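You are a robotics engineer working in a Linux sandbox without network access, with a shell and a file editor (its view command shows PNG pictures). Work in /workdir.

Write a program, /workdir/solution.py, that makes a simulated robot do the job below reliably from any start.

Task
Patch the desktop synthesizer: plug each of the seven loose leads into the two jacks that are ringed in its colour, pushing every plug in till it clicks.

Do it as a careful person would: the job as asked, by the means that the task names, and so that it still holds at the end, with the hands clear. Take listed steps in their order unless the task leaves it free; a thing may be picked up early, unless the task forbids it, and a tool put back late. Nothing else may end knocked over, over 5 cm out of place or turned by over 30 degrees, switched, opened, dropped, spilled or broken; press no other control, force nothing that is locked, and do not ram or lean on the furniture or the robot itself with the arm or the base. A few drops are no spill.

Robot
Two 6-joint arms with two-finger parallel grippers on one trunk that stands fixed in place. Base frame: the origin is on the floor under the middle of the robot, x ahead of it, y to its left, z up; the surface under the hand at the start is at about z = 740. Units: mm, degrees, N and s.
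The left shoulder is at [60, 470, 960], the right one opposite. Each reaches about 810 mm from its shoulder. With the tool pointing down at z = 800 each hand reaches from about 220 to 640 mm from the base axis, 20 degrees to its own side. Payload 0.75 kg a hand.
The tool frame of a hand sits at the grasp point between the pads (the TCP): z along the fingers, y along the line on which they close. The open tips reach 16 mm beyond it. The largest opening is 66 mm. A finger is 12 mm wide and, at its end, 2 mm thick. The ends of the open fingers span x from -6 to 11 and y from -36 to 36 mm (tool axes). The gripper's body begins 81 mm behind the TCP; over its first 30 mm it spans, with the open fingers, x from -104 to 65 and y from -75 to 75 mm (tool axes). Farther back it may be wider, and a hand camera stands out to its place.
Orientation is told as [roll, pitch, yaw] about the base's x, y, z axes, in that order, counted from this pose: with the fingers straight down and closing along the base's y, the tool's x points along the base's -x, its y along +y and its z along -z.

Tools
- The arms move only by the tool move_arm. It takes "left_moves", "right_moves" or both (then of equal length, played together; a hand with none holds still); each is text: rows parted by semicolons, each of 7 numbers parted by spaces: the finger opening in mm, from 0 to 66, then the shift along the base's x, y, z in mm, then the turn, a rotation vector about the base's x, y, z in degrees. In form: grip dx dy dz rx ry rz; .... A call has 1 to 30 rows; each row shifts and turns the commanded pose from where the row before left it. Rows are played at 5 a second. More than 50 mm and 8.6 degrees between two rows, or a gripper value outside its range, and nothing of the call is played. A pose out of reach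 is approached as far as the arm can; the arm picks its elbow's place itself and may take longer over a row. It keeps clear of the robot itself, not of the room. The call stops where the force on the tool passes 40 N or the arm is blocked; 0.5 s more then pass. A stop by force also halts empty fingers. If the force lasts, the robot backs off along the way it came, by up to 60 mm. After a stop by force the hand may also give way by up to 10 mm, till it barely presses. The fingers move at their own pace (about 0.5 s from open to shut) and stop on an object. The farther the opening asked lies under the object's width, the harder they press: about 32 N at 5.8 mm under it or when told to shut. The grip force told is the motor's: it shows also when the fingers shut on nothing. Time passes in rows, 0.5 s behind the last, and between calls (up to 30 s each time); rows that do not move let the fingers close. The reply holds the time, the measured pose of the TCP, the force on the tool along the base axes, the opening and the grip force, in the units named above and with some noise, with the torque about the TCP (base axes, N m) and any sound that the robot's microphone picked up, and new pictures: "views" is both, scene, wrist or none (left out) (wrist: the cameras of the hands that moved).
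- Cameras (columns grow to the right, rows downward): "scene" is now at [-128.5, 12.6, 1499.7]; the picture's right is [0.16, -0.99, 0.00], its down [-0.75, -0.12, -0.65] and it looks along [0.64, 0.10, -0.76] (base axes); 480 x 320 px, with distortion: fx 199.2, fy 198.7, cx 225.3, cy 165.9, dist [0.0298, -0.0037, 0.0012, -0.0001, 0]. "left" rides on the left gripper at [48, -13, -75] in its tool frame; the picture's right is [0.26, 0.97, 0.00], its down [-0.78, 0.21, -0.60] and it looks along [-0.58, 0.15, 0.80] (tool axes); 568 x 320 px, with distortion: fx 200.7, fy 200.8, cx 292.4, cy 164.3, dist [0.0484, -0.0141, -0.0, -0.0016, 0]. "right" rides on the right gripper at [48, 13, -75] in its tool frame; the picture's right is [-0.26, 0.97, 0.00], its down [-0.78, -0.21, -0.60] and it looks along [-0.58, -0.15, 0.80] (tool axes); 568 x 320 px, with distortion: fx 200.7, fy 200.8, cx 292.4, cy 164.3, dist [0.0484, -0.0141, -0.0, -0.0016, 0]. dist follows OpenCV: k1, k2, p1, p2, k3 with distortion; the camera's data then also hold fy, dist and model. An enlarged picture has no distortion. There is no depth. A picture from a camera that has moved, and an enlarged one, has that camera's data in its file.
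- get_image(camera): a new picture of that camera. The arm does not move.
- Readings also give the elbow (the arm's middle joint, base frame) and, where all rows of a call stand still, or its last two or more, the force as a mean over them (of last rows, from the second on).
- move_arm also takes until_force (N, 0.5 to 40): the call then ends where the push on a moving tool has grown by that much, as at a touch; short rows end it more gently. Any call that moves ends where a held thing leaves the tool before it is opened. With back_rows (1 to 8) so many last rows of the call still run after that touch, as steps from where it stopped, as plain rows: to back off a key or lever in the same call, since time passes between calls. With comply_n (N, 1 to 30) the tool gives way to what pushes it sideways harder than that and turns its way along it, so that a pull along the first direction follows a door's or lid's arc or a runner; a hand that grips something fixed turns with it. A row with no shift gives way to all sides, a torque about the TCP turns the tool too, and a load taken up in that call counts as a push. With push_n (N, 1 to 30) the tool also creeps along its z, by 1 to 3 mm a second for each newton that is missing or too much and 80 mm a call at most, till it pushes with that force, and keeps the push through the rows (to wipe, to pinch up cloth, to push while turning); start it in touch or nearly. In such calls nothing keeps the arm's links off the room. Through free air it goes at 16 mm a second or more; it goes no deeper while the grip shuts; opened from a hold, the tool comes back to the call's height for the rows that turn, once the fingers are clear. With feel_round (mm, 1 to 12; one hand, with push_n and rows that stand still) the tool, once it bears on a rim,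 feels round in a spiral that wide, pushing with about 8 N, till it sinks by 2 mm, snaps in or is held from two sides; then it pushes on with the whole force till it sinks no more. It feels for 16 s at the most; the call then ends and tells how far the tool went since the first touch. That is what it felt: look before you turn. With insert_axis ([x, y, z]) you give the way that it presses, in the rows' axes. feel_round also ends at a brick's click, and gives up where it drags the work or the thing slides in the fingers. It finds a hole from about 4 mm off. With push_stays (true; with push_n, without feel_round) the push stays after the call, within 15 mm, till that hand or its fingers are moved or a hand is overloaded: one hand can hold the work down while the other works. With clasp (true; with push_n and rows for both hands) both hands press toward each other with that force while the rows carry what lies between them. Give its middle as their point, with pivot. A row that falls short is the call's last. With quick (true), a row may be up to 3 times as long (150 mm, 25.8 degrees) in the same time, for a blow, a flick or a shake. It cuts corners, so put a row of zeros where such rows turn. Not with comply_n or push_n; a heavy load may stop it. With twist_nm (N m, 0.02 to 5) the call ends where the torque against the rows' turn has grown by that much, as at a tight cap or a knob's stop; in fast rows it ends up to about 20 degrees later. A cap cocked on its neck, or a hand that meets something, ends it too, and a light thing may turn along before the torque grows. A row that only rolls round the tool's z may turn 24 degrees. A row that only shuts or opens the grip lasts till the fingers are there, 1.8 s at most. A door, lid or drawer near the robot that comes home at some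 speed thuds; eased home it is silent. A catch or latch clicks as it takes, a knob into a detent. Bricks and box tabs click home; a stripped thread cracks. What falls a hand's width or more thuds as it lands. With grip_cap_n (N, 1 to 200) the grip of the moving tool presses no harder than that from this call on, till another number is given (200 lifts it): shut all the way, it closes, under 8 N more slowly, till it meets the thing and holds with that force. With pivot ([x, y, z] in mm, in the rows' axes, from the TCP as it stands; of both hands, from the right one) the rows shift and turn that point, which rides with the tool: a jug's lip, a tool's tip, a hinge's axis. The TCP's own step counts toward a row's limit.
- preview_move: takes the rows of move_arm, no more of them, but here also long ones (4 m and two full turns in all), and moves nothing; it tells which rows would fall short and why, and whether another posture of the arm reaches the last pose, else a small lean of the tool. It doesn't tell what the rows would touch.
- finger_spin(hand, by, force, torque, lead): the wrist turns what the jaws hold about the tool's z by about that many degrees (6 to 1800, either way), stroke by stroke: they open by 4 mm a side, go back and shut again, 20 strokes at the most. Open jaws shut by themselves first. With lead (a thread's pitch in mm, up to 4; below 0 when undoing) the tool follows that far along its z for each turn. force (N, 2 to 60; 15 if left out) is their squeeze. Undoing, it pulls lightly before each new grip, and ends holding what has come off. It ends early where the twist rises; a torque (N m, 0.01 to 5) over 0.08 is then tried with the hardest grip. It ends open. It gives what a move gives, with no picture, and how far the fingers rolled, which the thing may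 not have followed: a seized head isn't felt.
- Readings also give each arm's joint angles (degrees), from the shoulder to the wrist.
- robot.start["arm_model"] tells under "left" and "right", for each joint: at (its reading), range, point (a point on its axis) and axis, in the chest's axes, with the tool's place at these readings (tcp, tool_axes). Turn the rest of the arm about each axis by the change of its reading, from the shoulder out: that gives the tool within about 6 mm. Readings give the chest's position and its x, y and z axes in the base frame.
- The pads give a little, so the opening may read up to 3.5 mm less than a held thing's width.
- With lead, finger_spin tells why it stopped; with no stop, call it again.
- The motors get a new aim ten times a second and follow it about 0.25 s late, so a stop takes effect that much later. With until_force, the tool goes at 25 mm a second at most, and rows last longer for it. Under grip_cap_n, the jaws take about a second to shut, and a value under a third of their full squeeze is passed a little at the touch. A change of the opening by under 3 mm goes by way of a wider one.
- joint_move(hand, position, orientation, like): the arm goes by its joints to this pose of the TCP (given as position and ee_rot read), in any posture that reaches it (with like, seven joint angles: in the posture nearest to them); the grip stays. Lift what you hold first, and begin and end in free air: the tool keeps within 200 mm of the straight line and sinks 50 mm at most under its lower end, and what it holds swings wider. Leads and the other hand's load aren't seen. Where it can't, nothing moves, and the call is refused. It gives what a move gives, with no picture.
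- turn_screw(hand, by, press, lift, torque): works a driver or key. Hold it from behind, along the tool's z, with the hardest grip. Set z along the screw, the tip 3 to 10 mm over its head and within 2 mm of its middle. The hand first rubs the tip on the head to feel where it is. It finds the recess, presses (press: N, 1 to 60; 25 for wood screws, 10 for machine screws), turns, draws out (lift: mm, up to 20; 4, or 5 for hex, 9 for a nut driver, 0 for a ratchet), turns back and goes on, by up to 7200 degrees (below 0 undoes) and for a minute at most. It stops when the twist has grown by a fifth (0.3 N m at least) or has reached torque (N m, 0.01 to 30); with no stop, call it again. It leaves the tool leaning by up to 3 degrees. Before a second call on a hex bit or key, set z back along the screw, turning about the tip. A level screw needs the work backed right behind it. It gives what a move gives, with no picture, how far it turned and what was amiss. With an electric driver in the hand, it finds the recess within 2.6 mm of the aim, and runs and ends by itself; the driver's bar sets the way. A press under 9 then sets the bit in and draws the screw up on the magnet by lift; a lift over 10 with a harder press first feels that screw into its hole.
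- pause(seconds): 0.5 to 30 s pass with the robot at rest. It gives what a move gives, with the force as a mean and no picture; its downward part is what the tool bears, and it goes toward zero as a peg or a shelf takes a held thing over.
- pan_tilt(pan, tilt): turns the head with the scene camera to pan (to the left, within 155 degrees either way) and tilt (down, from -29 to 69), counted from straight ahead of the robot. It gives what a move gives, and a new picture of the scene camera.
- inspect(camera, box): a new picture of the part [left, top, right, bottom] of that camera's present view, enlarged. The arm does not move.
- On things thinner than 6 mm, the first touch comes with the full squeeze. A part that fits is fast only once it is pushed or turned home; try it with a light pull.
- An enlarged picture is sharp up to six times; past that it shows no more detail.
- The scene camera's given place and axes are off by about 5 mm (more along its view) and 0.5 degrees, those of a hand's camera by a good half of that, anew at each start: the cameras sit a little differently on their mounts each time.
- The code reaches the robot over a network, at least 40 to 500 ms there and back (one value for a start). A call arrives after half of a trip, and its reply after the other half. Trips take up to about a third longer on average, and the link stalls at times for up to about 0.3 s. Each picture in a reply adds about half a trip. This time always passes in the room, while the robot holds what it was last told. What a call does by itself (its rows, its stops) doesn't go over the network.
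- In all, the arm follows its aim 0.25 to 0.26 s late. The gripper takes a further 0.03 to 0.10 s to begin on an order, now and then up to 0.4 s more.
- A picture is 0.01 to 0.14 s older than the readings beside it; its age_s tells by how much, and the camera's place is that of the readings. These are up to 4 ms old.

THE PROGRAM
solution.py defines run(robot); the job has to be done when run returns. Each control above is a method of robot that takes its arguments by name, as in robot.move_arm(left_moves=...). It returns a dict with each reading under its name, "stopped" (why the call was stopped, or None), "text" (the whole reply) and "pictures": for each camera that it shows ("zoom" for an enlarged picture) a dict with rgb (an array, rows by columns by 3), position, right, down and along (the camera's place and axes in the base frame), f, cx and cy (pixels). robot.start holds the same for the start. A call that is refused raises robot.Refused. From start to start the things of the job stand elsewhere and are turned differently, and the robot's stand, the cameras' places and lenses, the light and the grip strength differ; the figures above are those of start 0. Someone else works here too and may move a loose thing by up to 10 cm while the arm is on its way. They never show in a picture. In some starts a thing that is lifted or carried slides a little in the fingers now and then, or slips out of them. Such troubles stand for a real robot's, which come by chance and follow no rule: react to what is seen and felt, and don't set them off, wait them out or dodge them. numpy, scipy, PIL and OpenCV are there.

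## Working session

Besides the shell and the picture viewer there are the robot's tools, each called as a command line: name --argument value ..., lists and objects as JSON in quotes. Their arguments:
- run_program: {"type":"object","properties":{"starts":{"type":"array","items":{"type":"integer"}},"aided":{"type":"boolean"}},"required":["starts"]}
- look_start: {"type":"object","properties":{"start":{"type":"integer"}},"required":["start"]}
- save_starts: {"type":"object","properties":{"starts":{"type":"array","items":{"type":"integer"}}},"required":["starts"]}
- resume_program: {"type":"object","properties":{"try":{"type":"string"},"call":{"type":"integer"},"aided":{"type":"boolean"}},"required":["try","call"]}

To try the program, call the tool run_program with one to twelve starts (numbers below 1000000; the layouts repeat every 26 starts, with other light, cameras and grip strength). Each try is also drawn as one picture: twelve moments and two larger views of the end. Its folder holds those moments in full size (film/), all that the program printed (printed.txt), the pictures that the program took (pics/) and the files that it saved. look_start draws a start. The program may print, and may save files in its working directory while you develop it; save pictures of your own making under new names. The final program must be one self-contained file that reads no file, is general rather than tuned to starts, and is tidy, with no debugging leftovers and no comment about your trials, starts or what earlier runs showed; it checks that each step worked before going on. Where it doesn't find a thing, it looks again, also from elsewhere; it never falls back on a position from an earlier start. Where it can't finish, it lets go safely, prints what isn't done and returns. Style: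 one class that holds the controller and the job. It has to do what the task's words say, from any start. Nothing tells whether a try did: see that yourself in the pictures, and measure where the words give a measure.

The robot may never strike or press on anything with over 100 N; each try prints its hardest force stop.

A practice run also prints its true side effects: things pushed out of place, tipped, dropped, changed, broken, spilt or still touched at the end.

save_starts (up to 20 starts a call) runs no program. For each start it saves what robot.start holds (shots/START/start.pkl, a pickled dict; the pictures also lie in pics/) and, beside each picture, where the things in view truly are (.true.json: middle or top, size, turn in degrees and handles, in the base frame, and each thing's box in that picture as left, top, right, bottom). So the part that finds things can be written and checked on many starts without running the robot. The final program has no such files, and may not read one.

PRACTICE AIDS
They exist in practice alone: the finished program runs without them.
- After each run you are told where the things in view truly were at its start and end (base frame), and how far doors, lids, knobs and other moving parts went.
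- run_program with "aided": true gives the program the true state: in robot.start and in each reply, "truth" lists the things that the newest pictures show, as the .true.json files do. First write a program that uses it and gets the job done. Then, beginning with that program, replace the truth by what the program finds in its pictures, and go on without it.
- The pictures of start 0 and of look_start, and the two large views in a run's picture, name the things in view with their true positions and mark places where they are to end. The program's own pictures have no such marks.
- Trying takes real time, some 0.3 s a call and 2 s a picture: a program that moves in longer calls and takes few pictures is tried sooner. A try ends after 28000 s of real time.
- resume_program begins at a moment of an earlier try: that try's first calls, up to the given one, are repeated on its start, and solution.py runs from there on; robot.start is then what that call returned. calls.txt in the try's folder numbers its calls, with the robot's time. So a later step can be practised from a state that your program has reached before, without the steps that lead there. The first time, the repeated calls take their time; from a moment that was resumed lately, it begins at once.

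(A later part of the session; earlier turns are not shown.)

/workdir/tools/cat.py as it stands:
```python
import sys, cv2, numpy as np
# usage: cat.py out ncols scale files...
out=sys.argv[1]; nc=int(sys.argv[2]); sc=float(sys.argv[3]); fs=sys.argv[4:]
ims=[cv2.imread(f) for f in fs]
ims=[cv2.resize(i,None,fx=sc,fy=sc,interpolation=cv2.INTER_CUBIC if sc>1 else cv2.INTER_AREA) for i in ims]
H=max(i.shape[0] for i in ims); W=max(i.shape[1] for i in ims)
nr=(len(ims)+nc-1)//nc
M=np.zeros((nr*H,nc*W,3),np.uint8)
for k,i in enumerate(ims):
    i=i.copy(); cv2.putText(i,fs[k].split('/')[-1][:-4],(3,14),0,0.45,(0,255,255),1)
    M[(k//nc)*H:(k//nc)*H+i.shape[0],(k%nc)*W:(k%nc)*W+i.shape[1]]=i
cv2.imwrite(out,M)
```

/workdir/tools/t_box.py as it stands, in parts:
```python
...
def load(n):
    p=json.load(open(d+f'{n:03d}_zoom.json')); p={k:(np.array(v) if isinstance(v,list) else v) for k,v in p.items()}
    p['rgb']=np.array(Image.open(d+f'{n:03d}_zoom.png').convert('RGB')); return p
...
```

```bash
cd /workdir && sed -n 1,110p solution.py
```

```text
"""Patches the desktop synthesizer: plugs each loose lead into the two jacks that are ringed in its colour.

The head's camera finds the jacks and the leads. For each plug the cheapest way is planned: straight to its jack, or by way of
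a bare place where it is turned, taken anew or passed to the other hand. The hand's camera guides the pick and the insertion,
and a plug counts as seated once its click has been heard.
"""
import collections
import contextlib
import itertools

import cv2
import numpy as np
from scipy.optimize import least_squares
from scipy.spatial.transform import Rotation

# The robot.
HANDS = ('left', 'right')
SHOULDER = {'left': np.array([60., 470., 960.]), 'right': np.array([60., -470., 960.])}
JOINT_SIGNS = {'left': np.array([-1, 1, 1, -1, 1, -1]), 'right': np.ones(6)}
TOOL_DOWN = np.diag([-1., 1., -1.])
UPPER_ARM, UPPER_ARM_ANGLE = np.hypot(300, 59.55), np.degrees(np.arctan2(59.55, 300))
FOREARM, HAND_LENGTH = 300., 199.7
FRICTION = np.array([0.33, 0.56, 0.42, 0.04, 0.08, 0.2])  # degrees that a moving joint trails its command
TRIM = np.array([0.6, 0.8, 0.8, 3., 1., 3.])  # and by how much that may vary
STIFFNESS = np.array([75., 255., 215., 16., 70., 10.])  # N m per radian
STAND_FRONT, STAND_TOP = 195., 835.
TABLE = 740.
AHEAD, UP = np.eye(3)[::2]
WORKSPACE = np.array([[200., -730.], [690., 590.]])

# The synthesizer, about the middle of its jacks: x toward the knobs, y to the left.
PANEL_HEIGHT = 43.
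CASE = np.array([[-49., -155., -PANEL_HEIGHT], [79., 155., 0.]])
JACKS = np.array([[-21. + 42 * row, 120. - 30 * col, 0.] for row in (0, 1) for col in range(9)])
RING = 12.
HUES = {'red': 2, 'orange': 25, 'yellow': 50, 'green': 128, 'blue': 222, 'purple': 278}
LEADS = (*HUES, 'white')
BOUNCE_HUE = 4.  # light thrown back by the wood shifts warm colours this far toward red

# A plug, along its axis from the middle of its body.
TIP, FRONT, GRIP, REAR, TAIL = 26., 12., -6., -13., -21.
PLUG_RADIUS, PIN_RADIUS, TIP_RADIUS = 5.2, 1.6, 0.8
HEXAGON = np.array([(0, 6 * np.cos(a), 6 * np.sin(a)) for a in np.radians(np.arange(0, 360, 60))])
# Its outline: place along the axis, radius, share of the radius to the side, and which end (0 for the flanks).
OUTLINE = np.array([(along, radius, side, 0) for side in (-1, 1) for along, radius in
                    [(a, 5.75) for a in np.linspace(-11, 10, 8)] + [(-16, 3.5), (-18, 3.2), (-20, 2.9), (-24, 1.8)]]
                   + [(FRONT, 5.6, side, 1) for side in np.linspace(-0.7, 0.7, 8)]
                   + [(REAR, 5.6, side, -1) for side in (-0.9, -0.8, 0.8, 0.9)])
HANG_HEIGHT = TABLE + 455  # with one plug held this high, the other hangs well clear of the table
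HANG_SPAN, LAID_SPAN = 320., 275.  # how far the hand draws a hanging lead out, and how far apart its plugs then are
SLACK = 210.  # a lying plug is dragged till it is this near to its mate's jack

# Ways to take a lying plug: tilt toward its pin, roll of the hand, lean about its axis, and skew that shutting takes out.
# The first two tilts, with the first roll, are fit for plugging in.
GRASPS = np.stack(np.meshgrid((40., 35., 25., 15., 0., -15., -25., -35.), (180., 0.), (0., -12., 12.),
                              (0., -12., 12., -24., 24.), indexing='ij'), -1)
TURNS = (*range(-165, 181, 15), -97, -83, 83, 97)  # of a plug that is set down, from the synthesizer's x
AZIMUTHS = np.arange(-100, 101, 5.)  # of the fingers over the panel
PUSHES = ((7, 0), (11, 0), (15, 0), (20, 0), (20, 5), (20, -5), (26, 0), (30, 0))  # force, and angle to rock a plug that jams
HOPELESS = 40.  # a plan that costs more is not tried

Plug = collections.namedtuple('Plug', 'middle yaw')
Plan = collections.namedtuple('Plan', 'cost hand plug grasp jack place laying hang', defaults=(None,) * 7)


class Trouble(Exception):
    """A step has not worked."""


def turn(axis, degrees):
    """Rotation matrices about the x (0), y (1) or z (2) axis."""
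    a = np.radians(degrees)
    R = np.zeros(np.shape(a) + (3, 3))
    i, j = (axis + 1) % 3, (axis + 2) % 3
    R[..., axis, axis] = 1
    R[..., i, i] = R[..., j, j] = np.cos(a)
    R[..., j, i] = np.sin(a)
    R[..., i, j] = -np.sin(a)
    return R


def rotvec(R):
    return np.degrees(Rotation.from_matrix(R).as_rotvec())


def rotmat(vector):
    return Rotation.from_rotvec(np.radians(vector)).as_matrix()


def wrap(degrees):
    return (np.asarray(degrees) + 180) % 360 - 180


def norm(v):
    return np.linalg.norm(v, axis=-1)


def heading(degrees):
    return turn(2, degrees)[..., 0]


def bearing(v):
    return np.degrees(np.arctan2(v[..., 1], v[..., 0]))


def ramp(x, low, high):
    return np.clip((x - low) / (high - low), 0, 1)


def excess(x, limit, scale):
```

```bash
cd /workdir && sed -n 670,830p solution.py; sed -n 1305,1548p solution.py
```

```text
class Patcher:
    """Drives the two arms and plugs the leads into the synthesizer."""

    def __init__(self, robot):
        self.robot = robot
        self.state, self.poses, self.popped = {}, {}, False
        self.take(robot.start)
        self.scene, self.lens = None, robot.start['pictures']
        self.aim = dict(self.poses)
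        self.side = {hand: np.zeros(6) for hand in HANDS}
        self.gap = dict.fromkeys(HANDS, 66.)
        self.eye, self.wood, self.cast = {}, {}, {}
        self.sightings = {hand: np.c_[0.02 * np.eye(3), np.zeros(3)] for hand in HANDS}
        for hand in HANDS:
            picture, (p, R) = self.lens[hand], self.poses[hand]
            self.eye[hand] = R.T @ camera_axes(picture), (picture['position'] - p) @ R
        self.panel, self.rings, self.palette = None, {}, {}
        self.seated, self.first_seen = set(), {}
        self.view, self.ground, self.edge = [], None, None
        self.socket, self.hole = None, None
        self.offset = {hand: np.zeros(3) for hand in HANDS}
        self.mishaps, self.unplugged, self.passes = [], 0, 0
        self.busy, self.held, self.facets, self.taken = None, None, None, None

    # Moving.

    def take(self, reply):
        self.state.update(reply)
        self.popped |= 'pop' in str(reply.get('heard'))
        for hand in HANDS:
            if hand + '_position' in reply:
                R = Rotation.from_euler('xyz', reply[hand + '_ee_rot'], degrees=True).as_matrix()
                self.poses[hand] = np.array(reply[hand + '_position'], float), R @ TOOL_DOWN
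        return reply

    def call(self, tool, **arguments):
        return self.take(getattr(self.robot, tool)(**arguments))

    def joints(self, hand):
        return inverse(hand, *self.poses[hand])

    def neutral(self, hand):
        """The command under which the hand stays where it is without pushing."""
        q = self.joints(hand)
        return forward(hand, q + sag(q))

    def command(self, hand, poses, gap=None, touch=False):
        """Plays commanded poses as rows; a stop is a trouble unless a touch is expected."""
        self.gap[hand] = self.gap[hand] if gap is None else gap
        rows = []
        for p, R in poses:
            shift, spin = p - self.aim[hand][0], rotvec(R @ self.aim[hand][1].T)
            count = int(max(norm(shift) / 49.9, norm(spin) / 8.55)) + 1
            rows += [' '.join(f'{value:.4f}' for value in (self.gap[hand], *shift / count, *spin / count))] * count
            self.aim[hand] = p, R
        for k in range(0, len(rows), 30):
            reply = self.call('move_arm', **{hand + '_moves': '; '.join(rows[k:k + 30])})
            if reply['stopped']:
                self.aim[hand] = self.neutral(hand)
                if touch:
                    break
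                raise Trouble(reply['stopped'])
        return reply

    def follow(self, hand, path, gap=None, speed=45., ease=1.67, trim=0., touch=False, tolerance=25.):
        """Follows a joint path, making up for the joints' sag and friction, and checks that the hand has got there."""
        poses, last = [], path[0]
        for q in paced(hand, path, speed, ease):
            moving = abs(q - last) > 0.03
            self.side[hand], last = np.where(moving, np.sign(q - last), self.side[hand]), np.where(moving, q, last)
            poses.append(forward(hand, q + sag(q) + self.side[hand] * FRICTION + trim))
        reply = self.command(hand, poses, gap, touch)
        if norm(self.poses[hand][0] - forward(hand, path[-1])[0]) > tolerance:
            self.aim[hand] = self.neutral(hand)
            raise Trouble('the hand is held back')

    def trim(self, hand):
        """By how much more than foreseen the joints trail their command; true while the hand is free."""
        q = self.joints(hand)
        return np.clip(wrap(inverse(hand, *self.aim[hand]) - q - sag(q) - self.side[hand] * FRICTION), -TRIM, TRIM)

    def line(self, hand, p, R=None, **options):
        """Moves the tool straight to a pose."""
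        start, axes = self.poses[hand]
        t = np.linspace(0, 1, 25)[:, None]
        spin = np.zeros(3) if R is None else rotvec(R @ axes.T)
        path = inverse(hand, start + (p - start) * t, rotmat(spin * t) @ axes)
        self.follow(hand, np.unwrap(path, period=360, axis=0), **options)

    def press(self, hand, p, R, force, trim):
        """Eases the tool to a pose while a force builds up at the held plug's tip."""
        q = inverse(hand, p, R)
        places, axes = forward(hand, q + np.vstack([np.zeros(6), 0.01 * np.eye(6)]))
        tips = places + axes @ (self.held[1] + TIP * self.held[0][:, 0])
        torques = np.degrees(tips[1:] - tips[0]) / 10 @ force
        self.side[hand] = np.where(abs(torques) > STIFFNESS * np.radians(FRICTION) / 2, np.sign(torques), self.side[hand])
        goal = q + sag(q) + self.side[hand] * FRICTION + trim + np.degrees(torques / STIFFNESS)
        path = np.linspace(inverse(hand, *self.aim[hand]), goal, 4)[1:]
        return self.command(hand, zip(*forward(hand, path)))

    def carry(self, hand, stations, **options):
        """Takes the held plug's middle through stations, each a point and the wrist's angles there."""
        knots = [np.r_[station] for station in [self.station(hand), *stations]]
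        dense = np.vstack([np.linspace(a, b, 20) for a, b in zip(knots, knots[1:])])
        self.follow(hand, steer(hand, self.held[1], dense[:, :3], dense[:, 3:]), **options)
        self.check_hold(hand)

    def station(self, hand):
        """Where the held plug's middle is, and the wrist's angles."""
        p, R = self.poses[hand]
        return p + R @ self.held[1], self.joints(hand)[3:]

    def swing(self, hand, p, R):
        """Goes by the joints to a pose in free air."""
        q = inverse(hand, p, R)
        try:
            reply = self.call('joint_move', hand=hand, position=p.tolist(), like=np.insert(q * JOINT_SIGNS[hand], 2, 0).tolist(),
                              orientation=Rotation.from_matrix(R @ TOOL_DOWN).as_euler('xyz', degrees=True).tolist())
        except self.robot.Refused:
            now, t = self.joints(hand), np.linspace(0, 1, 40)[:, None]
            start = self.poses[hand][0]
            return self.follow(hand, steer(hand, np.zeros(3), start + (p - start) * t, now[3:] + (q - now)[3:] * t))
        self.aim[hand] = self.neutral(hand) if reply['stopped'] else (p, R)
        if reply['stopped']:
            raise Trouble(reply['stopped'])

    def come_over(self, hand, p, R):
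        """Goes high above a pose, with the wrist set for it."""
        self.swing(hand, *forward(hand, steer(hand, np.zeros(3), np.r_[p[:2], 1000.], inverse(hand, p, R)[3:])))

    def park(self, hand):
        self.swing(hand, np.array([360., SHOULDER[hand][1], 1040.]), tool_axes(0., 10., 0.))

    def grip(self, hand, gap):
        """Sets the fingers with the arm at ease; a stop by force halts them, so they get a second go."""
        for _ in range(2):
            if not self.command(hand, [self.neutral(hand)] * 2, gap, touch=True)['stopped']:
                break

    def withdraw(self):
        """The hand at work lets go, backs out along its fingers, rises and parks."""
        hand, self.held = self.busy, None
        if hand:
            width = self.state[hand + '_finger_gap']
            if self.gap[hand] < 17:
                self.grip(hand, 17. if width < 13 else min(width + 15, 66.))
            (p, R), wrist = self.poses[hand], self.joints(hand)[3:]
            if p[2] < 890:
                back = outward(hand, p + unit(UP - R[:, 2]) * 60, 290)
                path = np.vstack([np.linspace(p, back, 10), np.linspace(back, outward(hand, np.r_[back[:2], 980.], 340), 10)])
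                self.follow(hand, steer(hand, np.zeros(3), path, np.tile(wrist, (20, 1))), speed=35.)
            self.park(hand)
        self.busy = None

    # Seeing.

    def enlarge(self, camera, corner, size):
        box = np.r_[corner, corner + size].astype(int).tolist()
        return dict(self.robot.inspect(camera=camera, box=box)['pictures']['zoom'])
        self.seize(hand, plug, grasp, 16.)

    def tip(self, hand):
        """Where the held plug's tip is."""
        p, R = self.poses[hand]
        return p + R @ (self.held[1] + TIP * self.held[0][:, 0])

    def face_jack(self, hand, jack):
        """Takes the jack to be where the head's camera has seen it; gives the best azimuth for the fingers over it."""
        self.socket = self.panel[0], self.panel[1] + self.offset[hand]
        self.hole = self.jack(jack, self.socket)
        costs = self.jack_costs(hand, self.held, jack)
        if not costs.min() < HOPELESS:
            raise Trouble('the jack is out of reach with this hold')
        return AZIMUTHS[costs.argmin()]

    def sight_jack(self, hand, jack, spread):
        """Renews the hand's own idea of the jack: its hole's place and its axes. Gives the picture."""
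        self.socket, picture = self.spot_panel(hand, jack, self.socket, spread)
        offset = (self.jack(jack, self.socket) - self.tip(hand)) @ self.socket[0]
        self.hole = self.tip(hand) + self.panel[0] @ offset
        self.socket = self.socket[0], self.hole - self.socket[0] @ JACKS[jack]
        return picture

    def depth(self, hand):
        return self.hole[2] - self.tip(hand)[2]

    def hover(self, axes, offset):
        """The tool's pose that gives the held plug these axes, with its tip this far from the hole."""
        return tool_pose(self.held, self.hole + offset - TIP * axes[:, 0], axes)

    def look_down(self, hand, name, jack):
        """Measures from close by where the held plug's tip is over its jack."""
        self.check_hold(hand)
        self.spot_held(hand, name, self.sight_jack(hand, jack, (3., 1.)))
        if norm(self.tip(hand) - self.hole) > 28:
            raise Trouble('the plug does not get over its jack')

    def push(self, hand, trim):
        """Pushes the held plug down harder and harder for as long as its pin is in the hole, and home once it has clicked.
        Tells whether it has."""
        (p, R), tip = self.poses[hand], self.tip(hand)

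        def bear(force, angle):
            rock, sunk = rotmat(R[:, 1] * angle), tip[2] - self.tip(hand)[2]
            pivot = np.r_[tip[:2], self.hole[2] + sunk]
            reply = self.press(hand, pivot + rock @ (p - pivot) - (sunk + 2.5) * UP, rock @ R, -force * UP, trim)
            return 'snap' in str(reply.get('heard'))

        for force, angle in PUSHES:
            if bear(force, angle):
                with contextlib.suppress(Trouble):
                    bear(min(force + 6, PUSHES[-1][0]), 0)
                self.command(hand, [self.neutral(hand)], touch=True)
                return True
            if force > 10 and self.depth(hand) < 3.5:
                break
        return False

    def spanned(self, jack):
        """Whether a lead that is plugged in runs over this jack."""
        spans = [np.linspace(*JACKS[self.jacks_of(name)], 30) for name in LEADS if not self.open_jacks(name)]
        return any(norm(span - JACKS[jack]).min() < 20 for span in spans)

    def sweep(self, hand, name, jack, axes, glide, trail):
        """Clears the jack of other cables, which would get caught under the plug: it comes straight down, then its tip
        spirals outward just above the panel, which pushes low cables away and lets high ones slip off its shoulder. The side
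        on which its own cable trails is swept last."""
        for height in (42, 10):
            self.line(hand, *self.hover(axes, height * UP), speed=20., tolerance=14.)
        self.look_down(hand, name, jack)
        t, angle = np.linspace(0, 1, 81), np.copysign(720, wrap(bearing(glide) - bearing(trail)))
        spiral = 2.5 * UP + 11 * ramp(t, 0, 0.5)[:, None] * heading(bearing(glide) + angle * t)
        path = np.vstack([self.joints(hand), inverse(hand, *self.hover(axes, spiral))])
        self.follow(hand, path, speed=4., trim=self.trim(hand), tolerance=14.)

    def seat(self, hand, name, jack, axes, glide):
        """Glides the held plug's tip into the hole and pushes it in till it clicks. A miss tells where to try next."""
        across, aside = unit(np.cross(UP, glide)), np.zeros(3)
        misses, drifts, jams = [], [0.], 0
        while len(misses) < 6 and jams < 2:
            self.line(hand, *self.hover(axes, 13 * glide), speed=20., tolerance=14.)
            self.line(hand, *self.hover(axes, 9 * glide), tolerance=10.)
            self.look_down(hand, name, jack)
            for height in (5, 2, -1.5):
                trim = self.trim(hand)
                self.line(hand, *self.hover(axes, aside + (height + 0.8) * glide - 0.8 * UP), trim=trim)
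            if self.push(hand, trim):
                self.seated.add(jack)
                return
            picture = self.sight_jack(hand, jack, (2.5, 1.))
            depth = self.depth(hand)
            if depth < 6:  # the tip rests beside the hole, which tells how far along the line of sight it truly is
                sight = unit(self.tip(hand) - picture['position'])
                slide = np.clip(depth / (sight @ self.socket[0][:, 2]), -3, 3) * sight
                drifts.append((self.tip(hand) - self.hole - aside) @ across)
                self.held = self.held[0], self.held[1] + slide @ self.poses[hand][1]
                misses = [miss + slide for miss in misses] + [self.tip(hand) - self.hole]
                aside = likeliest_hole(misses) - np.clip(np.mean(drifts), -2, 2) * across
            else:
                jams += 1
            p, R = self.poses[hand]
            self.line(hand, p + UP * (depth + 10), R, speed=8.)
        raise Trouble('the plug has not clicked in')

    def plug_in(self, hand, name, jack):
        """Stands the held plug over the jack and seats it."""
        self.gauge_hold(hand, name)
        azimuth = self.face_jack(hand, jack)
        axes = self.panel[0] @ standing(azimuth)
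        radial = bearing(self.hole - SHOULDER[hand])
        oblique = wrap(bearing(-axes[:, 2]) - radial)
        glide = UP - 0.9 * heading(radial + np.copysign(np.clip(abs(oblique), 25, 65), oblique))
        (start, now), goal = self.station(hand), self.hole + (42 + TIP) * UP + 65 * axes[:, 2]
        wrist = inverse(hand, *self.hover(axes, 36 * glide))[3:]
        self.carry(hand, [(start + 30 * UP, now), (start + (goal - start) * [0.15, 0.15, 1], now + 0.1 * (wrist - now)), (goal, wrist)],
                   speed=35., tolerance=18.)
        self.sight_jack(hand, jack, (12., 3.))
        axes = self.socket[0] @ standing(azimuth)
        if self.spanned(jack):
            self.sweep(hand, name, jack, axes, glide, start - self.hole)
        else:
            self.line(hand, *self.hover(axes, 36 * glide), speed=20., tolerance=14.)
        self.seat(hand, name, jack, axes, glide)

    def unplug(self, hand, jack):
        """Takes the plug that sits in a jack and draws it out."""
        def around(distance):
            p, R = tool_pose(self.held, self.hole + FRONT * UP, self.socket[0] @ standing(azimuth))
            return p + distance * unit(UP - R[:, 2]), R

        self.busy, self.held, self.facets = hand, holding(*GRASPS[0, 0, 0, 0, :2]), None
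        azimuth = self.face_jack(hand, jack)
        self.come_over(hand, *around(110))
        for distance, spread in ((75, (12., 3.)), (35, (3., 1.))):
            self.line(hand, *around(distance), gap=18., speed=25., tolerance=14.)
            self.sight_jack(hand, jack, spread)
        self.line(hand, *around(0), speed=12., tolerance=10.)
        self.grip(hand, 0.)
        self.check_hold(hand)
        p, R = self.poses[hand]
        for force in (12, 17, 22, 27, 32):
            self.press(hand, np.r_[p[:2], self.poses[hand][0][2] + 2], R, force * UP, 0.)
            if self.depth(hand) < 4:
                self.seated.remove(jack)
                return self.line(hand, p + 60 * UP, R, speed=20.)
        self.held = None
        raise Trouble('the plug does not come out')

    def advance(self, name):
        """Does the next step for a lead: plugs in one end, or lays the lead where that can be done."""
        plugs = self.find_lead(name, doubt=len(self.mishaps) == 2)
        plan = min([*self.plans(name, plugs), *self.restarts(name)], key=lambda plan: plan.cost, default=Plan(np.inf))
        if not plan.cost < HOPELESS:
            raise Trouble('no hand can take its plug' if plugs else 'no loose plug is to be seen')
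        hand = plan.hand
        place = plan.place and Plug(plan.place.middle + self.offset[hand], plan.place.yaw)
        if plan.plug:
            self.pick(hand, name, plan.plug, plan.grasp)
        else:
            self.mishaps, self.unplugged, self.taken = [], self.unplugged + 1, (place, plan.laying, True)
            self.unplug(hand, *self.seated.intersection(self.jacks_of(name)))
            self.move_over(hand, place, self.joints(hand)[3:])
        if place:
            self.set_down(hand, name, place, plan.laying, plan.hang)
            if plan.jack is not None:
                self.shift_grip(hand, name, place, plan.laying)
                self.taken += (plan.hang,)
        if plan.jack is not None:
            self.plug_in(hand, name, plan.jack)
        self.passes = self.passes + 1 if plan.jack is None else 0
        self.withdraw()

    def recover(self, name):
        """After a trouble: notes where it happened, lays a held plug and its cable as they lay before, and withdraws."""
        hand = self.busy
        if hand:
            self.mishaps.append(self.poses[hand])
            self.aim[hand] = self.neutral(hand)
            with contextlib.suppress(Trouble):
                if self.held:
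                    self.check_hold(hand)
                    self.set_down(hand, name, *self.taken)
            for _ in range(3):
                with contextlib.suppress(Trouble):
                    return self.withdraw()

    def order(self):
        """The leads in the order of work: what lies before the synthesizer, then those whose jacks others would hem in, then
        each side from the synthesizer outward, which clears the table for the next; last those of the front row alone."""
        pictures = self.survey(*WORKSPACE)
        found = {name: self.loose_plugs(pictures, WORKSPACE, name) for name in LEADS}
        self.first_seen = {name: np.mean([plug.middle for plug in plugs], 0) for name, plugs in found.items() if plugs}

        def rank(name):
            jacks = JACKS[self.jacks_of(name)]
            neighbours = (norm(jacks[:, None] - JACKS[list(self.rings)]) < 45).sum(1).max() - 1
            aside = (self.first_seen.get(name, self.panel[1]) - self.panel[1])[1]
            return jacks[:, 0].max() < 0, abs(aside) > 160, neighbours < 3, aside < 0, abs(aside)

        return sorted(found, key=rank)

    def connect(self, name):
        """Works on a lead till both its plugs are in, or it has had too many setbacks."""
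        self.mishaps, self.unplugged, self.passes, setbacks = [], 0, 0, 0
        for _ in range(12):
            if not self.open_jacks(name) or setbacks >= 6:
                break
            try:
                self.advance(name)
            except (Trouble, self.robot.Refused) as trouble:
                print(f'{name} lead: {trouble}')
                setbacks += 1 if self.busy else 3
                self.recover(name)

    def prepare(self):
        """Parks the hands and looks for the synthesizer, with the head turned otherwise where it does not show well."""
        for hand in HANDS:
            self.park(hand)
        for pan, tilt in ((0, 52), (-8, 46), (8, 57)):
            self.scene = self.call('pan_tilt', pan=pan, tilt=tilt)['pictures']['scene']
            if self.read_panel():
                return
        raise Trouble('its ringed jacks are not to be seen')

    def run(self):
        try:
            self.prepare()
        except (Trouble, self.robot.Refused) as trouble:
            print(f'The synthesizer is not patched: {trouble}')
            return
        names = self.order()
        for _ in range(2):
            for name in names:
                self.connect(name)
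            pictures = self.track_panel()
            names = [name for name in names if self.open_jacks(name)]
            if not names:
                break
        print(f"Not fully plugged in: {', '.join(names)}" if names else 'All seven leads are plugged in.')


def run(robot):
    Patcher(robot).run()
```

```bash
cd /workdir && python3 tools/cat.py tmp/c210.png 3 1.2 runs/046_start210/pics/0{36,40}_zoom.png $(ls runs/046_start210/pics/*_zoom.png | sort -t/ -k4 -n | awk -F/ '{split($4,a,"_"); if (a[1]+0>=60 && a[1]+0<=95) print}' | head -19) 2>&1 | tail -1; ls runs/046_start210/pics | grep png | sort -n | head -80 | tr '\n' ' '
```

```text
000_left.png 000_right.png 000_scene.png 003_scene.png 004_zoom.png 005_zoom.png 006_zoom.png 007_zoom.png 008_zoom.png 009_zoom.png 010_zoom.png 011_zoom.png 012_zoom.png 013_zoom.png 014_zoom.png 015_zoom.png 016_zoom.png 017_zoom.png 019_zoom.png 020_zoom.png 021_zoom.png 022_zoom.png 023_zoom.png 024_zoom.png 025_zoom.png 031_zoom.png 035_zoom.png 039_zoom.png 042_zoom.png 046_zoom.png 061_zoom.png 062_zoom.png 063_zoom.png 064_zoom.png 065_zoom.png 066_zoom.png 072_zoom.png 076_zoom.png 079_zoom.png 083_zoom.png 087_zoom.png 101_zoom.png 102_zoom.png 103_zoom.png 104_zoom.png 105_zoom.png 106_zoom.png 107_zoom.png 112_zoom.png 116_zoom.png 124_zoom.png 131_zoom.png 134_zoom.png 139_zoom.png 142_zoom.png 146_zoom.png 159_zoom.png 160_zoom.png 161_zoom.png 162_zoom.png 163_zoom.png 164_zoom.png 169_zoom.png 172_zoom.png 181_zoom.png 185_zoom.png 188_zoom.png 192_zoom.png 204_zoom.png 205_zoom.png 206_zoom.png 207_zoom.png 208_zoom.png 209_zoom.png 210_zoom.png 215_zoom.png 218_zoom.png 225_zoom.png 233_zoom.png 234_zoom.png 
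```

```bash
cd /workdir && cmp solution.py tmp/final_v14.py && cat > tmp/pull.py <<'E'
import numpy as np
def plugs(r):
    out=[]
    for t in r.get('truth') or []:
        s=str(t)
        if 'plug' in s or 'lead' in s: out.append(s[:170])
    return out
def run(robot):
    s=robot.start
    hand=min(('left','right'),key=lambda h:s[h+'_finger_gap'] if h+'_finger_gap' in s else 99)
    print(hand, s[hand+'_position'], s[hand+'_finger_gap'])
    r=robot.move_arm(**{hand+'_moves':'0 0 0 0 0 0 0; 0 0 0 0 0 0 0'},views='both')
    print('\n'.join(plugs(r)))
    z0=r[hand+'_position'][2]
    print('start',r[hand+'_position'],r[hand+'_ft_force'])
    for k in range(30):
        r=robot.move_arm(**{hand+'_moves':'0 0 0 1 0 0 0; 0 0 0 0 0 0 0; 0 0 0 0 0 0 0'})
        dz=r[hand+'_position'][2]-z0
        print(k+1, round(dz,1), r[hand+'_ft_force'], r.get('heard'), r['stopped'])
        if dz>12 or r['stopped']: break
E
cp tmp/pull.py solution.py
for s in 209 213 215; do echo $s; tail -75 runs/046_start$s/calls.txt | awk '{printf "%s:%s ", $1,substr($4,1,4)}'; echo; done
```

```text
209
608:move 609:insp 610:move 611:move 612:insp 613:move 614:insp 615:move 616:move 617:move 618:insp 619:move 620:move 621:move 622:move 623:move 624:move 625:move 626:move 627:move 628:move 629:move 630:join 631:insp 632:insp 633:insp 634:insp 635:insp 636:insp 637:join 638:move 639:move 640:insp 641:move 642:move 643:insp 644:move 645:move 646:move 647:move 648:move 649:move 650:move 651:move 652:move 653:insp 654:move 655:move 656:move 657:insp 658:move 659:insp 660:move 661:move 662:insp 663:move 664:move 665:move 666:insp 667:move 668:move 669:move 670:move 671:move 672:move 673:move 674:move 675:move 676:join 677:insp 678:insp 679:insp 680:insp 681:insp 682:insp 
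213
990:move 991:insp 992:move 993:move 994:move 995:move 996:move 997:move 998:move 999:move 1000:move 1001:move 1002:join 1003:insp 1004:insp 1005:insp 1006:insp 1007:insp 1008:insp 1009:join 1010:move 1011:move 1012:insp 1013:move 1014:move 1015:insp 1016:move 1017:move 1018:move 1019:move 1020:move 1021:move 1022:move 1023:join 1024:insp 1025:insp 1026:insp 1027:insp 1028:insp 1029:insp 1030:join 1031:move 1032:move 1033:insp 1034:move 1035:move 1036:insp 1037:move 1038:move 1039:insp 1040:move 1041:insp 1042:move 1043:move 1044:insp 1045:move 1046:move 1047:move 1048:insp 1049:move 1050:move 1051:move 1052:move 1053:move 1054:move 1055:move 1056:move 1057:move 1058:join 1059:insp 1060:insp 1061:insp 1062:insp 1063:insp 1064:insp 
215
717:move 718:move 719:insp 720:move 721:move 722:insp 723:move 724:insp 725:move 726:move 727:move 728:insp 729:move 730:move 731:move 732:move 733:move 734:move 735:move 736:move 737:move 738:move 739:move 740:join 741:insp 742:insp 743:insp 744:insp 745:insp 746:insp 747:join 748:move 749:move 750:insp 751:move 752:move 753:insp 754:move 755:move 756:move 757:move 758:move 759:move 760:move 761:insp 762:move 763:move 764:move 765:insp 766:move 767:insp 768:move 769:move 770:insp 771:move 772:move 773:move 774:insp 775:move 776:move 777:move 778:move 779:move 780:move 781:move 782:move 783:move 784:move 785:join 786:insp 787:insp 788:insp 789:insp 790:insp 791:insp 
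```

resume_program --try "046_start210" --call 48 --aided true

```text
start 210: the program ran to its end; ended at 98 s after 30 calls; force stops 0; side effects: voice blue b is still touched; picture: runs/047_start210/film.png
truly, at the start (base frame, mm): red bay lead middle [447.0, -423.0, 744.0]; red jack plug middle [362.0, -452.0, 745.0], turned 149.0 degrees; red jack plug middle [358.0, -412.0, 745.0], turned 162.0 degrees; yellow bay lead middle [282.0, 311.0, 747.0]; yellow jack plug middle [363.0, 351.0, 745.0], turned -24.0 degrees; yellow jack plug middle [372.0, 312.0, 745.0], turned -39.0 degrees; green bay lead middle [444.0, -195.0, 750.0]; green jack plug middle [355.0, -186.0, 745.0], turned 128.0 degrees; green jack plug middle [368.0, -148.0, 745.0], turned 130.0 degrees; blue bay lead middle [383.0, -6.0, 744.0]; blue jack plug middle [332.0, 68.0, 745.0], turned 74.0 degrees; blue jack plug middle [369.0, 83.0, 745.0], turned 88.0 degrees; purple bay lead middle [395.0, 217.0, 743.0]; purple jack plug middle [470.0, 267.0, 745.0], turned -1.0 degrees; purple jack plug middle [484.0, 230.0, 745.0], turned 11.0 degrees; orange bay lead middle [385.0, 349.0, 744.0]
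truly, at the end (base frame, mm): red bay lead middle [447.0, -423.0, 744.0]; red jack plug middle [362.0, -452.0, 745.0], turned 149.0 degrees; red jack plug middle [358.0, -412.0, 745.0], turned 162.0 degrees; yellow bay lead middle [282.0, 311.0, 747.0]; yellow jack plug middle [363.0, 351.0, 745.0], turned -24.0 degrees; yellow jack plug middle [372.0, 312.0, 745.0], turned -39.0 degrees; green bay lead middle [444.0, -195.0, 750.0]; green jack plug middle [355.0, -186.0, 745.0], turned 130.0 degrees; green jack plug middle [368.0, -148.0, 745.0], turned 126.0 degrees; blue bay lead middle [445.0, -35.0, 790.0]; blue jack plug middle [358.0, 45.0, 747.0], turned 17.0 degrees; blue jack plug middle [491.0, -39.0, 810.0], turned 99.0 degrees; purple bay lead middle [395.0, 217.0, 743.0]; purple jack plug middle [470.0, 267.0, 745.0], turned -1.0 degrees; purple jack plug middle [484.0, 230.0, 745.0], turned 11.0 degrees; orange bay lead middle [385.0, 349.0, 744.0]
89.0, -155.0, 745.0], [376.0, -193.0, 745.0], [491.0, -220.0, 762.0]], 
{'name': 'green jack plug', 'centre': [355.0, -186.0, 745.0], 'size': [10.0, 12.0, 47.0], 'yaw': 128.0, 'tilt': 90, 'foot_top_z': [740.0, 750.0]}
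{'name': 'green jack plug', 'centre': [368.0, -148.0, 745.0], 'size': [10.0, 12.0, 47.0], 'yaw': 130.0, 'tilt': 90, 'foot_top_z': [740.0, 750.0]}
{'name': 'blue bay lead', 'centre': [446.0, -35.0, 784.0], 'corners': [[507.0, -36.0, 809.0], [371.0, 26.0, 747.0], [371.0, 26.0, 747.0], [457.0, -62.0, 785.0]], 'top_z':
{'name': 'blue jack plug', 'centre': [360.0, 45.0, 746.0], 'size': [10.0, 12.0, 47.0], 'yaw': 17.0, 'tilt': 87, 'foot_top_z': [739.0, 753.0]}
{'name': 'blue jack plug', 'centre': [492.0, -38.0, 793.0], 'size': [10.0, 12.0, 47.0], 'yaw': 99.0, 'tilt': 1, 'foot_top_z': [769.0, 817.0]}
{'name': 'purple bay lead', 'centre': [395.0, 217.0, 743.0], 'corners': [[464.0, 222.0, 745.0], [449.0, 259.0, 745.0], [345.0, 217.0, 742.0], [354.0, 185.0, 742.0]], 'top
{'name': 'purple jack plug', 'centre': [470.0, 267.0, 745.0], 'size': [10.0, 12.0, 47.0], 'yaw': -1.0, 'tilt': 90, 'foot_top_z': [740.0, 750.0]}
{'name': 'purple jack plug', 'centre': [484.0, 230.0, 745.0], 'size': [10.0, 12.0, 47.0], 'yaw': 11.0, 'tilt': 90, 'foot_top_z': [740.0, 750.0]}
{'name': 'orange bay lead', 'centre': [385.0, 349.0, 744.0], 'corners': [[453.0, 341.0, 745.0], [446.0, 380.0, 745.0], [332.0, 356.0, 743.0], [337.0, 327.0, 742.0]], 'top
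start [479.7, -40.3, 806.8] [-1.0, -1.6, 0.8]
1 0.2 [-1.9, -2.8, 1.6] None None
2 0.5 [-1.6, -0.7, 1.5] None None
3 0.7 [1.5, 0.7, -0.2] None None
4 0.9 [0.6, 1.0, -1.1] None None
5 1.3 [3.0, 1.7, -3.3] None None
6 1.3 [4.0, 3.4, -4.8] None None
7 1.4 [3.8, 4.6, -5.7] None None
8 1.4 [6.3, 5.6, -7.8] None None
9 1.4 [6.3, 5.8, -7.0] None None
10 1.5 [6.9, 6.6, -8.0] None None
11 1.5 [6.5, 6.4, -8.6] None None
12 1.5 [7.0, 8.4, -9.4] None None
13 1.5 [9.6, 8.4, -11.3] None None
14 1.6 [8.7, 7.9, -11.6] None None
15 1.7 [7.3, 7.6, -11.3] None None
16 1.8 [6.8, 7.2, -10.1] None None
17 1.9 [6.1, 5.6, -11.4] None None
18 2.0 [6.9, 7.0, -13.2] None None
19 2.1 [7.2, 6.0, -11.9] None None
20 2.2 [6.9, 7.4, -13.1] None None
21 2.3 [8.7, 9.0, -13.6] None None
22 2.4 [11.5, 9.4, -15.1] None None
23 2.5 [10.5, 9.0, -16.1] None None
24 2.6 [10.8, 10.6, -15.9] None None
25 2.7 [10.1, 9.1, -16.2] None None
26 2.8 [10.9, 9.0, -15.7] None None
27 3.0 [10.6, 10.4, -16.5] None None
28 10.7 [3.6, 2.9, -8.1] pop None
29 17.4 [3.6, 2.6, -6.5] None None
```

resume_program --try "046_start210" --call 80 --aided true

```text
start 210: the program ran to its end; ended at 143 s after 31 calls; force stops 0; side effects: voice blue a is still touched; picture: runs/048_start210/film.png
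truly, at the start (base frame, mm): red bay lead middle [447.0, -423.0, 744.0]; red jack plug middle [362.0, -452.0, 745.0], turned 149.0 degrees; red jack plug middle [358.0, -412.0, 745.0], turned 162.0 degrees; yellow bay lead middle [282.0, 311.0, 747.0]; yellow jack plug middle [363.0, 351.0, 745.0], turned -24.0 degrees; yellow jack plug middle [372.0, 312.0, 745.0], turned -39.0 degrees; green bay lead middle [444.0, -195.0, 750.0]; green jack plug middle [355.0, -186.0, 745.0], turned 128.0 degrees; green jack plug middle [368.0, -148.0, 745.0], turned 130.0 degrees; blue bay lead middle [383.0, -6.0, 744.0]; blue jack plug middle [332.0, 68.0, 745.0], turned 74.0 degrees; blue jack plug middle [369.0, 83.0, 745.0], turned 88.0 degrees; purple bay lead middle [395.0, 217.0, 743.0]; purple jack plug middle [470.0, 267.0, 745.0], turned -1.0 degrees; purple jack plug middle [484.0, 230.0, 745.0], turned 11.0 degrees; orange bay lead middle [385.0, 349.0, 744.0]
truly, at the end (base frame, mm): red jack plug middle [362.0, -452.0, 745.0], turned 149.0 degrees; red jack plug middle [358.0, -412.0, 745.0], turned 162.0 degrees; yellow bay lead middle [282.0, 311.0, 747.0]; yellow jack plug middle [363.0, 351.0, 745.0], turned -24.0 degrees; yellow jack plug middle [372.0, 312.0, 745.0], turned -39.0 degrees; green jack plug middle [355.0, -186.0, 745.0], turned 128.0 degrees; green jack plug middle [368.0, -148.0, 745.0], turned 118.0 degrees; blue bay lead middle [467.0, -31.0, 810.0]; blue jack plug middle [444.0, 17.0, 792.0], turned 29.0 degrees; blue jack plug middle [491.0, -40.0, 794.0], turned 97.0 degrees; purple bay lead middle [395.0, 217.0, 743.0]; purple jack plug middle [470.0, 267.0, 745.0], turned -1.0 degrees; purple jack plug middle [484.0, 230.0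, 745.0], turned 11.0 degrees; orange bay lead middle [385.0, 349.0, 744.0]; orange jack plug middle [467.0, 384.0, 745.0], turned -13.0 degrees; orange jack plug middle [474.0, 345.0, 745.0], turned -9.0 degrees
 90, 'foot_top_z': [740.0, 750.0]}
{'name': 'blue bay lead', 'centre': [469.0, -28.0, 811.0], 'corners': [[508.0, -39.0, 820.0], [452.0, 20.0, 833.0], [437.0, -46.0, 810.0], [449.0, -60.0, 790.0]], 'top_z'
{'name': 'blue jack plug', 'centre': [448.0, 20.0, 792.0], 'size': [10.0, 12.0, 47.0], 'yaw': 27.0, 'tilt': 2, 'foot_top_z': [768.0, 815.0]}
{'name': 'blue jack plug', 'centre': [493.0, -39.0, 794.0], 'size': [10.0, 12.0, 47.0], 'yaw': 97.0, 'tilt': 1, 'foot_top_z': [770.0, 818.0]}
{'name': 'purple bay lead', 'centre': [395.0, 217.0, 743.0], 'corners': [[464.0, 222.0, 745.0], [449.0, 259.0, 745.0], [345.0, 217.0, 742.0], [354.0, 185.0, 742.0]], 'top
{'name': 'purple jack plug', 'centre': [470.0, 267.0, 745.0], 'size': [10.0, 12.0, 47.0], 'yaw': -1.0, 'tilt': 90, 'foot_top_z': [740.0, 750.0]}
{'name': 'purple jack plug', 'centre': [484.0, 230.0, 745.0], 'size': [10.0, 12.0, 47.0], 'yaw': 11.0, 'tilt': 90, 'foot_top_z': [740.0, 750.0]}
{'name': 'orange bay lead', 'centre': [385.0, 349.0, 744.0], 'corners': [[453.0, 341.0, 745.0], [446.0, 380.0, 745.0], [332.0, 356.0, 743.0], [337.0, 327.0, 742.0]], 'top
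{'name': 'orange jack plug', 'centre': [467.0, 384.0, 745.0], 'size': [10.0, 12.0, 47.0], 'yaw': -13.0, 'tilt': 90, 'foot_top_z': [740.0, 750.0]}
{'name': 'orange jack plug', 'centre': [474.0, 345.0, 745.0], 'size': [10.0, 12.0, 47.0], 'yaw': -9.0, 'tilt': 90, 'foot_top_z': [740.0, 750.0]}
start [433.2, 25.7, 813.1] [-1.6, -4.6, 1.2]
1 0.0 [-0.4, 0.7, -0.2] None None
2 0.0 [1.4, 1.5, -2.0] None None
3 0.1 [1.5, 2.1, -2.7] None None
4 0.1 [0.2, 0.6, -2.3] None None
5 0.1 [1.4, 1.8, -3.3] None None
6 0.2 [0.8, 2.0, -5.3] None None
7 0.2 [1.4, 3.7, -5.1] None None
8 0.1 [3.0, 4.4, -5.5] None None
9 0.1 [4.2, 5.3, -7.1] None None
10 0.2 [4.7, 6.0, -8.7] None None
11 0.2 [3.3, 4.3, -7.6] None None
12 0.2 [4.1, 6.6, -8.2] None None
13 0.3 [4.8, 7.5, -9.8] None None
14 0.3 [6.5, 7.8, -10.1] None None
15 0.3 [6.3, 8.1, -10.1] None None
16 0.5 [6.3, 9.8, -11.3] None None
17 0.5 [6.7, 10.4, -12.9] None None
18 0.6 [6.7, 10.6, -13.5] None None
19 0.7 [6.3, 11.2, -14.1] None None
20 0.8 [8.9, 15.4, -14.1] None None
21 0.8 [9.4, 15.6, -15.1] None None
22 0.9 [7.1, 10.5, -14.8] None None
23 0.8 [8.7, 11.8, -16.0] None None
24 0.8 [7.6, 11.0, -15.5] None None
25 0.9 [8.2, 13.5, -16.7] None None
26 1.0 [6.7, 12.7, -16.9] None None
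27 1.1 [7.2, 12.6, -16.6] None None
28 1.1 [6.1, 10.0, -15.7] None None
29 1.3 [6.4, 12.1, -16.3] None None
30 1.4 [7.7, 12.5, -17.0] None None
```

```bash
cd /workdir && cp tmp/final_v14.py solution.py
```

```text
(no output)
```

```bash
cd /workdir && python3 - <<'E'
import glob, json
for s in (209,213,215):
    fs=sorted(glob.glob(f'runs/046_start{s}/pics/*_zoom.json'), key=lambda f:int(f.split('/')[-1].split('_')[0]))
    for f in fs[-32:]:
        d=json.load(open(f))
        p=d.get('position')
        if p and p[2]<1200: print(s,f.split('/')[-1],[round(v) for v in p])
E
```

```text
209 658_zoom.json [322, -66, 905]
209 661_zoom.json [323, -49, 866]
209 664_zoom.json [320, -47, 848]
209 666_zoom.json [248, -36, 881]
209 670_zoom.json [309, -52, 840]
209 693_zoom.json [294, -300, 890]
209 696_zoom.json [307, -291, 852]
209 706_zoom.json [285, -168, 844]
209 710_zoom.json [282, -172, 844]
209 712_zoom.json [266, -38, 881]
209 715_zoom.json [326, -5, 844]
209 719_zoom.json [320, -9, 844]
213 1042_zoom.json [296, 16, 846]
213 1046_zoom.json [296, 15, 846]
213 1048_zoom.json [229, 16, 891]
213 1052_zoom.json [292, -2, 854]
213 1074_zoom.json [272, -274, 888]
213 1077_zoom.json [285, -257, 852]
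213 1095_zoom.json [264, -145, 905]
213 1098_zoom.json [268, -155, 863]
213 1101_zoom.json [270, -155, 847]
213 1103_zoom.json [240, -20, 872]
213 1106_zoom.json [302, 24, 837]
213 1110_zoom.json [294, 17, 834]
215 773_zoom.json [342, -131, 907]
215 776_zoom.json [335, -130, 862]
215 779_zoom.json [331, -126, 842]
215 781_zoom.json [261, -110, 882]
215 785_zoom.json [316, -122, 848]
215 808_zoom.json [354, -366, 903]
215 811_zoom.json [363, -356, 859]
215 819_zoom.json [305, -246, 845]
215 823_zoom.json [305, -249, 844]
215 825_zoom.json [261, -84, 881]
215 828_zoom.json [316, -62, 845]
215 832_zoom.json [308, -64, 845]
```

```bash
cd /workdir && python3 - <<'E'
s=open('tmp/pull.py').read()
s=s.replace("if 'plug' in s or 'lead' in s:","if 'green jack plug' in s:").replace("range(30)","range(40)")
s=s.replace("    z0=r","    robot.inspect(camera=hand,box=[200,110,420,240])\n    z0=r")
open('solution.py','w').write(s)
E
python3 tools/cat.py tmp/c215.png 2 1.3 runs/046_start215/pics/785_zoom.png runs/046_start215/pics/832_zoom.png
```

```text
(no output)
```

View /workdir/tmp/c215.png

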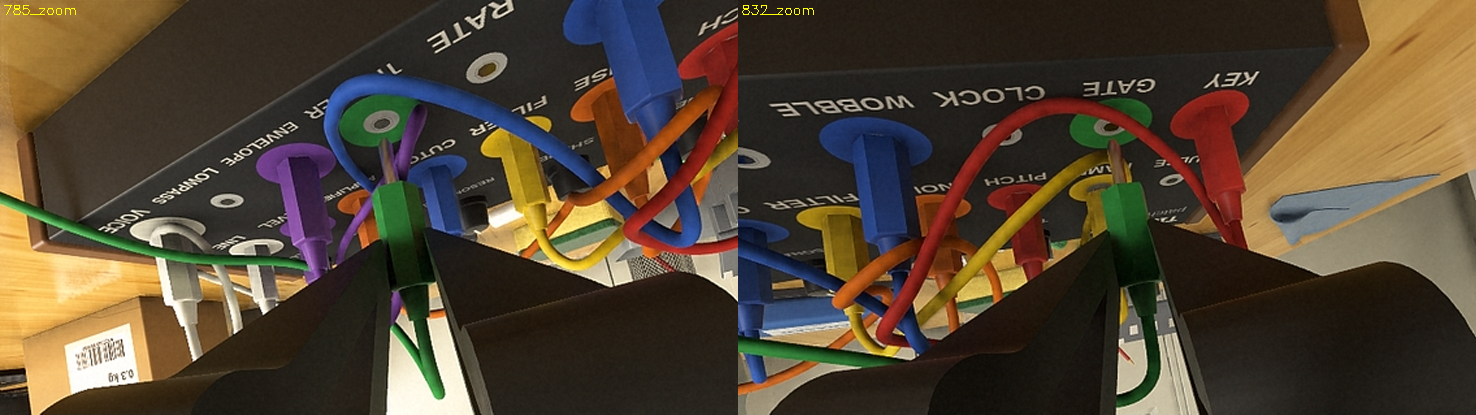

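resume_program --try "046_start215" --call 737 --aided true

```text
start 215: the program ran to its end; ended at 1166 s after 23 calls; force stops 3, the hardest at 49 N; side effects: voice green b is still touched; picture: runs/049_start215/film.png
truly, at the start (base frame, mm): red bay lead middle [432.0, -573.0, 744.0]; red jack plug middle [342.0, -564.0, 745.0], turned 124.0 degrees; red jack plug middle [355.0, -526.0, 745.0], turned 138.0 degrees; yellow bay lead middle [457.0, 243.0, 749.0]; yellow jack plug middle [533.0, 292.0, 745.0], turned -15.0 degrees; yellow jack plug middle [546.0, 254.0, 745.0], turned -13.0 degrees; green bay lead middle [518.0, -340.0, 750.0]; green jack plug middle [438.0, -381.0, 745.0], turned 161.0 degrees; green jack plug middle [429.0, -342.0, 745.0], turned 162.0 degrees; blue bay lead middle [324.0, -134.0, 744.0]; blue jack plug middle [305.0, -47.0, 745.0], turned 51.0 degrees; blue jack plug middle [345.0, -47.0, 745.0], turned 65.0 degrees; purple bay lead middle [358.0, 206.0, 743.0]; purple jack plug middle [439.0, 170.0, 745.0], turned -60.0 degrees; purple jack plug middle [416.0, 138.0, 745.0], turned -46.0 degrees; orange bay lead middle [342.0, 303.0, 751.0]
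truly, at the end (base frame, mm): red bay lead middle [428.0, -8.0, 801.0]; red jack plug middle [452.0, -56.0, 792.0], turned -6.0 degrees; red jack plug middle [430.0, 6.0, 788.0], turned 116.0 degrees; yellow bay lead middle [462.0, -38.0, 814.0]; yellow jack plug middle [449.0, -26.0, 792.0], turned 6.0 degrees; yellow jack plug middle [461.0, -99.0, 788.0], turned -63.0 degrees; green bay lead middle [391.0, -235.0, 786.0]; green jack plug middle [371.0, -370.0, 745.0], turned -177.0 degrees; green jack plug middle [409.0, -152.0, 817.0], turned -103.0 degrees; blue bay lead middle [441.0, -129.0, 796.0]; blue jack plug middle [423.0, -82.0, 788.0], turned 104.0 degrees; blue jack plug middle [459.0, -146.0, 792.0], turned 33.0 degrees; purple bay lead middle [378.0, -99.0, 775.0]; purple jack plug middle [366.0, 40.0, 747.0], turned -103.0 degrees; purple jack plug middle [470.0, -160.0, 788.0], turned -36.0 degrees; orange bay lead middle [423.0, -22.0, 787.0]
right [400.9, -143.5, 804.9] 9.4
{'name': 'green jack plug', 'centre': [370.0, -370.0, 746.0], 'size': [10.0, 12.0, 47.0], 'yaw': -176.0, 'tilt': 90, 'foot_top_z': [739.0, 753.0]}
{'name': 'green jack plug', 'centre': [409.0, -150.0, 805.0], 'size': [10.0, 12.0, 47.0], 'yaw': -103.0, 'tilt': 16, 'foot_top_z': [780.0, 830.0]}
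start [401.1, -143.4, 805.0] [0.0, 2.4, -0.1]
1 -0.1 [-1.0, 2.1, 1.0] None None
2 -0.1 [0.5, 1.6, -1.4] None None
3 -0.1 [0.1, 2.6, -2.5] None None
4 -0.1 [0.4, 3.9, -3.5] None None
5 -0.1 [1.5, 1.7, -4.0] None None
6 0.0 [1.1, 2.1, -5.2] None None
7 0.2 [2.2, 3.6, -5.3] None None
8 0.6 [2.6, 4.0, -6.4] None None
9 1.2 [2.1, 5.0, -6.4] None None
10 2.2 [3.3, 4.4, -6.4] None None
11 3.1 [2.8, 4.2, -5.9] None None
12 4.9 [2.7, 5.0, -6.2] None None
13 5.6 [2.1, 4.6, -6.1] None None
14 5.6 [1.0, 2.6, -7.0] None None
15 7.0 [1.7, 3.7, -5.5] None None
16 8.2 [1.9, 3.7, -5.6] None None
17 9.0 [2.2, 3.2, -6.2] None None
18 10.0 [1.8, 3.7, -6.8] None None
19 10.2 [1.7, 3.8, -6.2] None None
20 11.4 [1.7, 2.6, -5.2] None None
21 12.4 [1.6, 3.2, -5.4] None None
```

```bash
cd /workdir && cp tmp/final_v14.py solution.py && cmp solution.py runs/046_start207/solution.py && echo restored
```

```text
restored
```

```bash
cd /workdir && ls runs/049_start215/pics runs/049_start215/film | head -40; python3 tools/cat.py tmp/c049.png 2 1.5 $(ls runs/049_start215/pics/*zoom.png | tail -1) runs/046_start215/pics/785_zoom.png $(ls runs/049_start215/film/11_*) $(ls runs/046_start215/film/11_*); paste <(cut -c1-40 runs/046_start215/calls.txt) <(cut -c1-40 runs/049_start215/calls.txt) | awk 'NR%60==1' | head -14
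```

```text
runs/049_start215/film:
00_0s.png
01_35s.png
02_84s.png
03_119s.png
04_192s.png
05_264s.png
06_416s.png
07_570s.png
08_708s.png
09_829s.png
10_1028s.png
11_1166s.png

runs/049_start215/pics:
799_right.json
799_right.png
799_scene.json
799_scene.png
800_zoom.json
800_zoom.png
1 1.9 s joint_move	1 1.9 s joint_move
61 71.6 s move_arm	61 71.6 s move_arm
121 165.6 s inspect	121 166.5 s inspect
181 244.5 s move_arm	181 245.7 s move_arm
241 345.8 s move_arm	241 345.8 s move_arm
301 462.0 s move_arm	301 462.4 s move_arm
361 540.6 s inspect	361 540.7 s inspect
421 626.5 s move_arm	421 626.1 s move_arm
481 714.9 s move_arm	481 714.9 s move_arm
541 813.6 s inspect	541 812.2 s inspect
601 914.6 s move_arm	601 913.5 s move_arm
661 1014.6 s inspect	661 1013.5 s inspect
721 1113.8 s move_arm	721 1112.6 s move_arm
781 1205.0 s move_arm	
```

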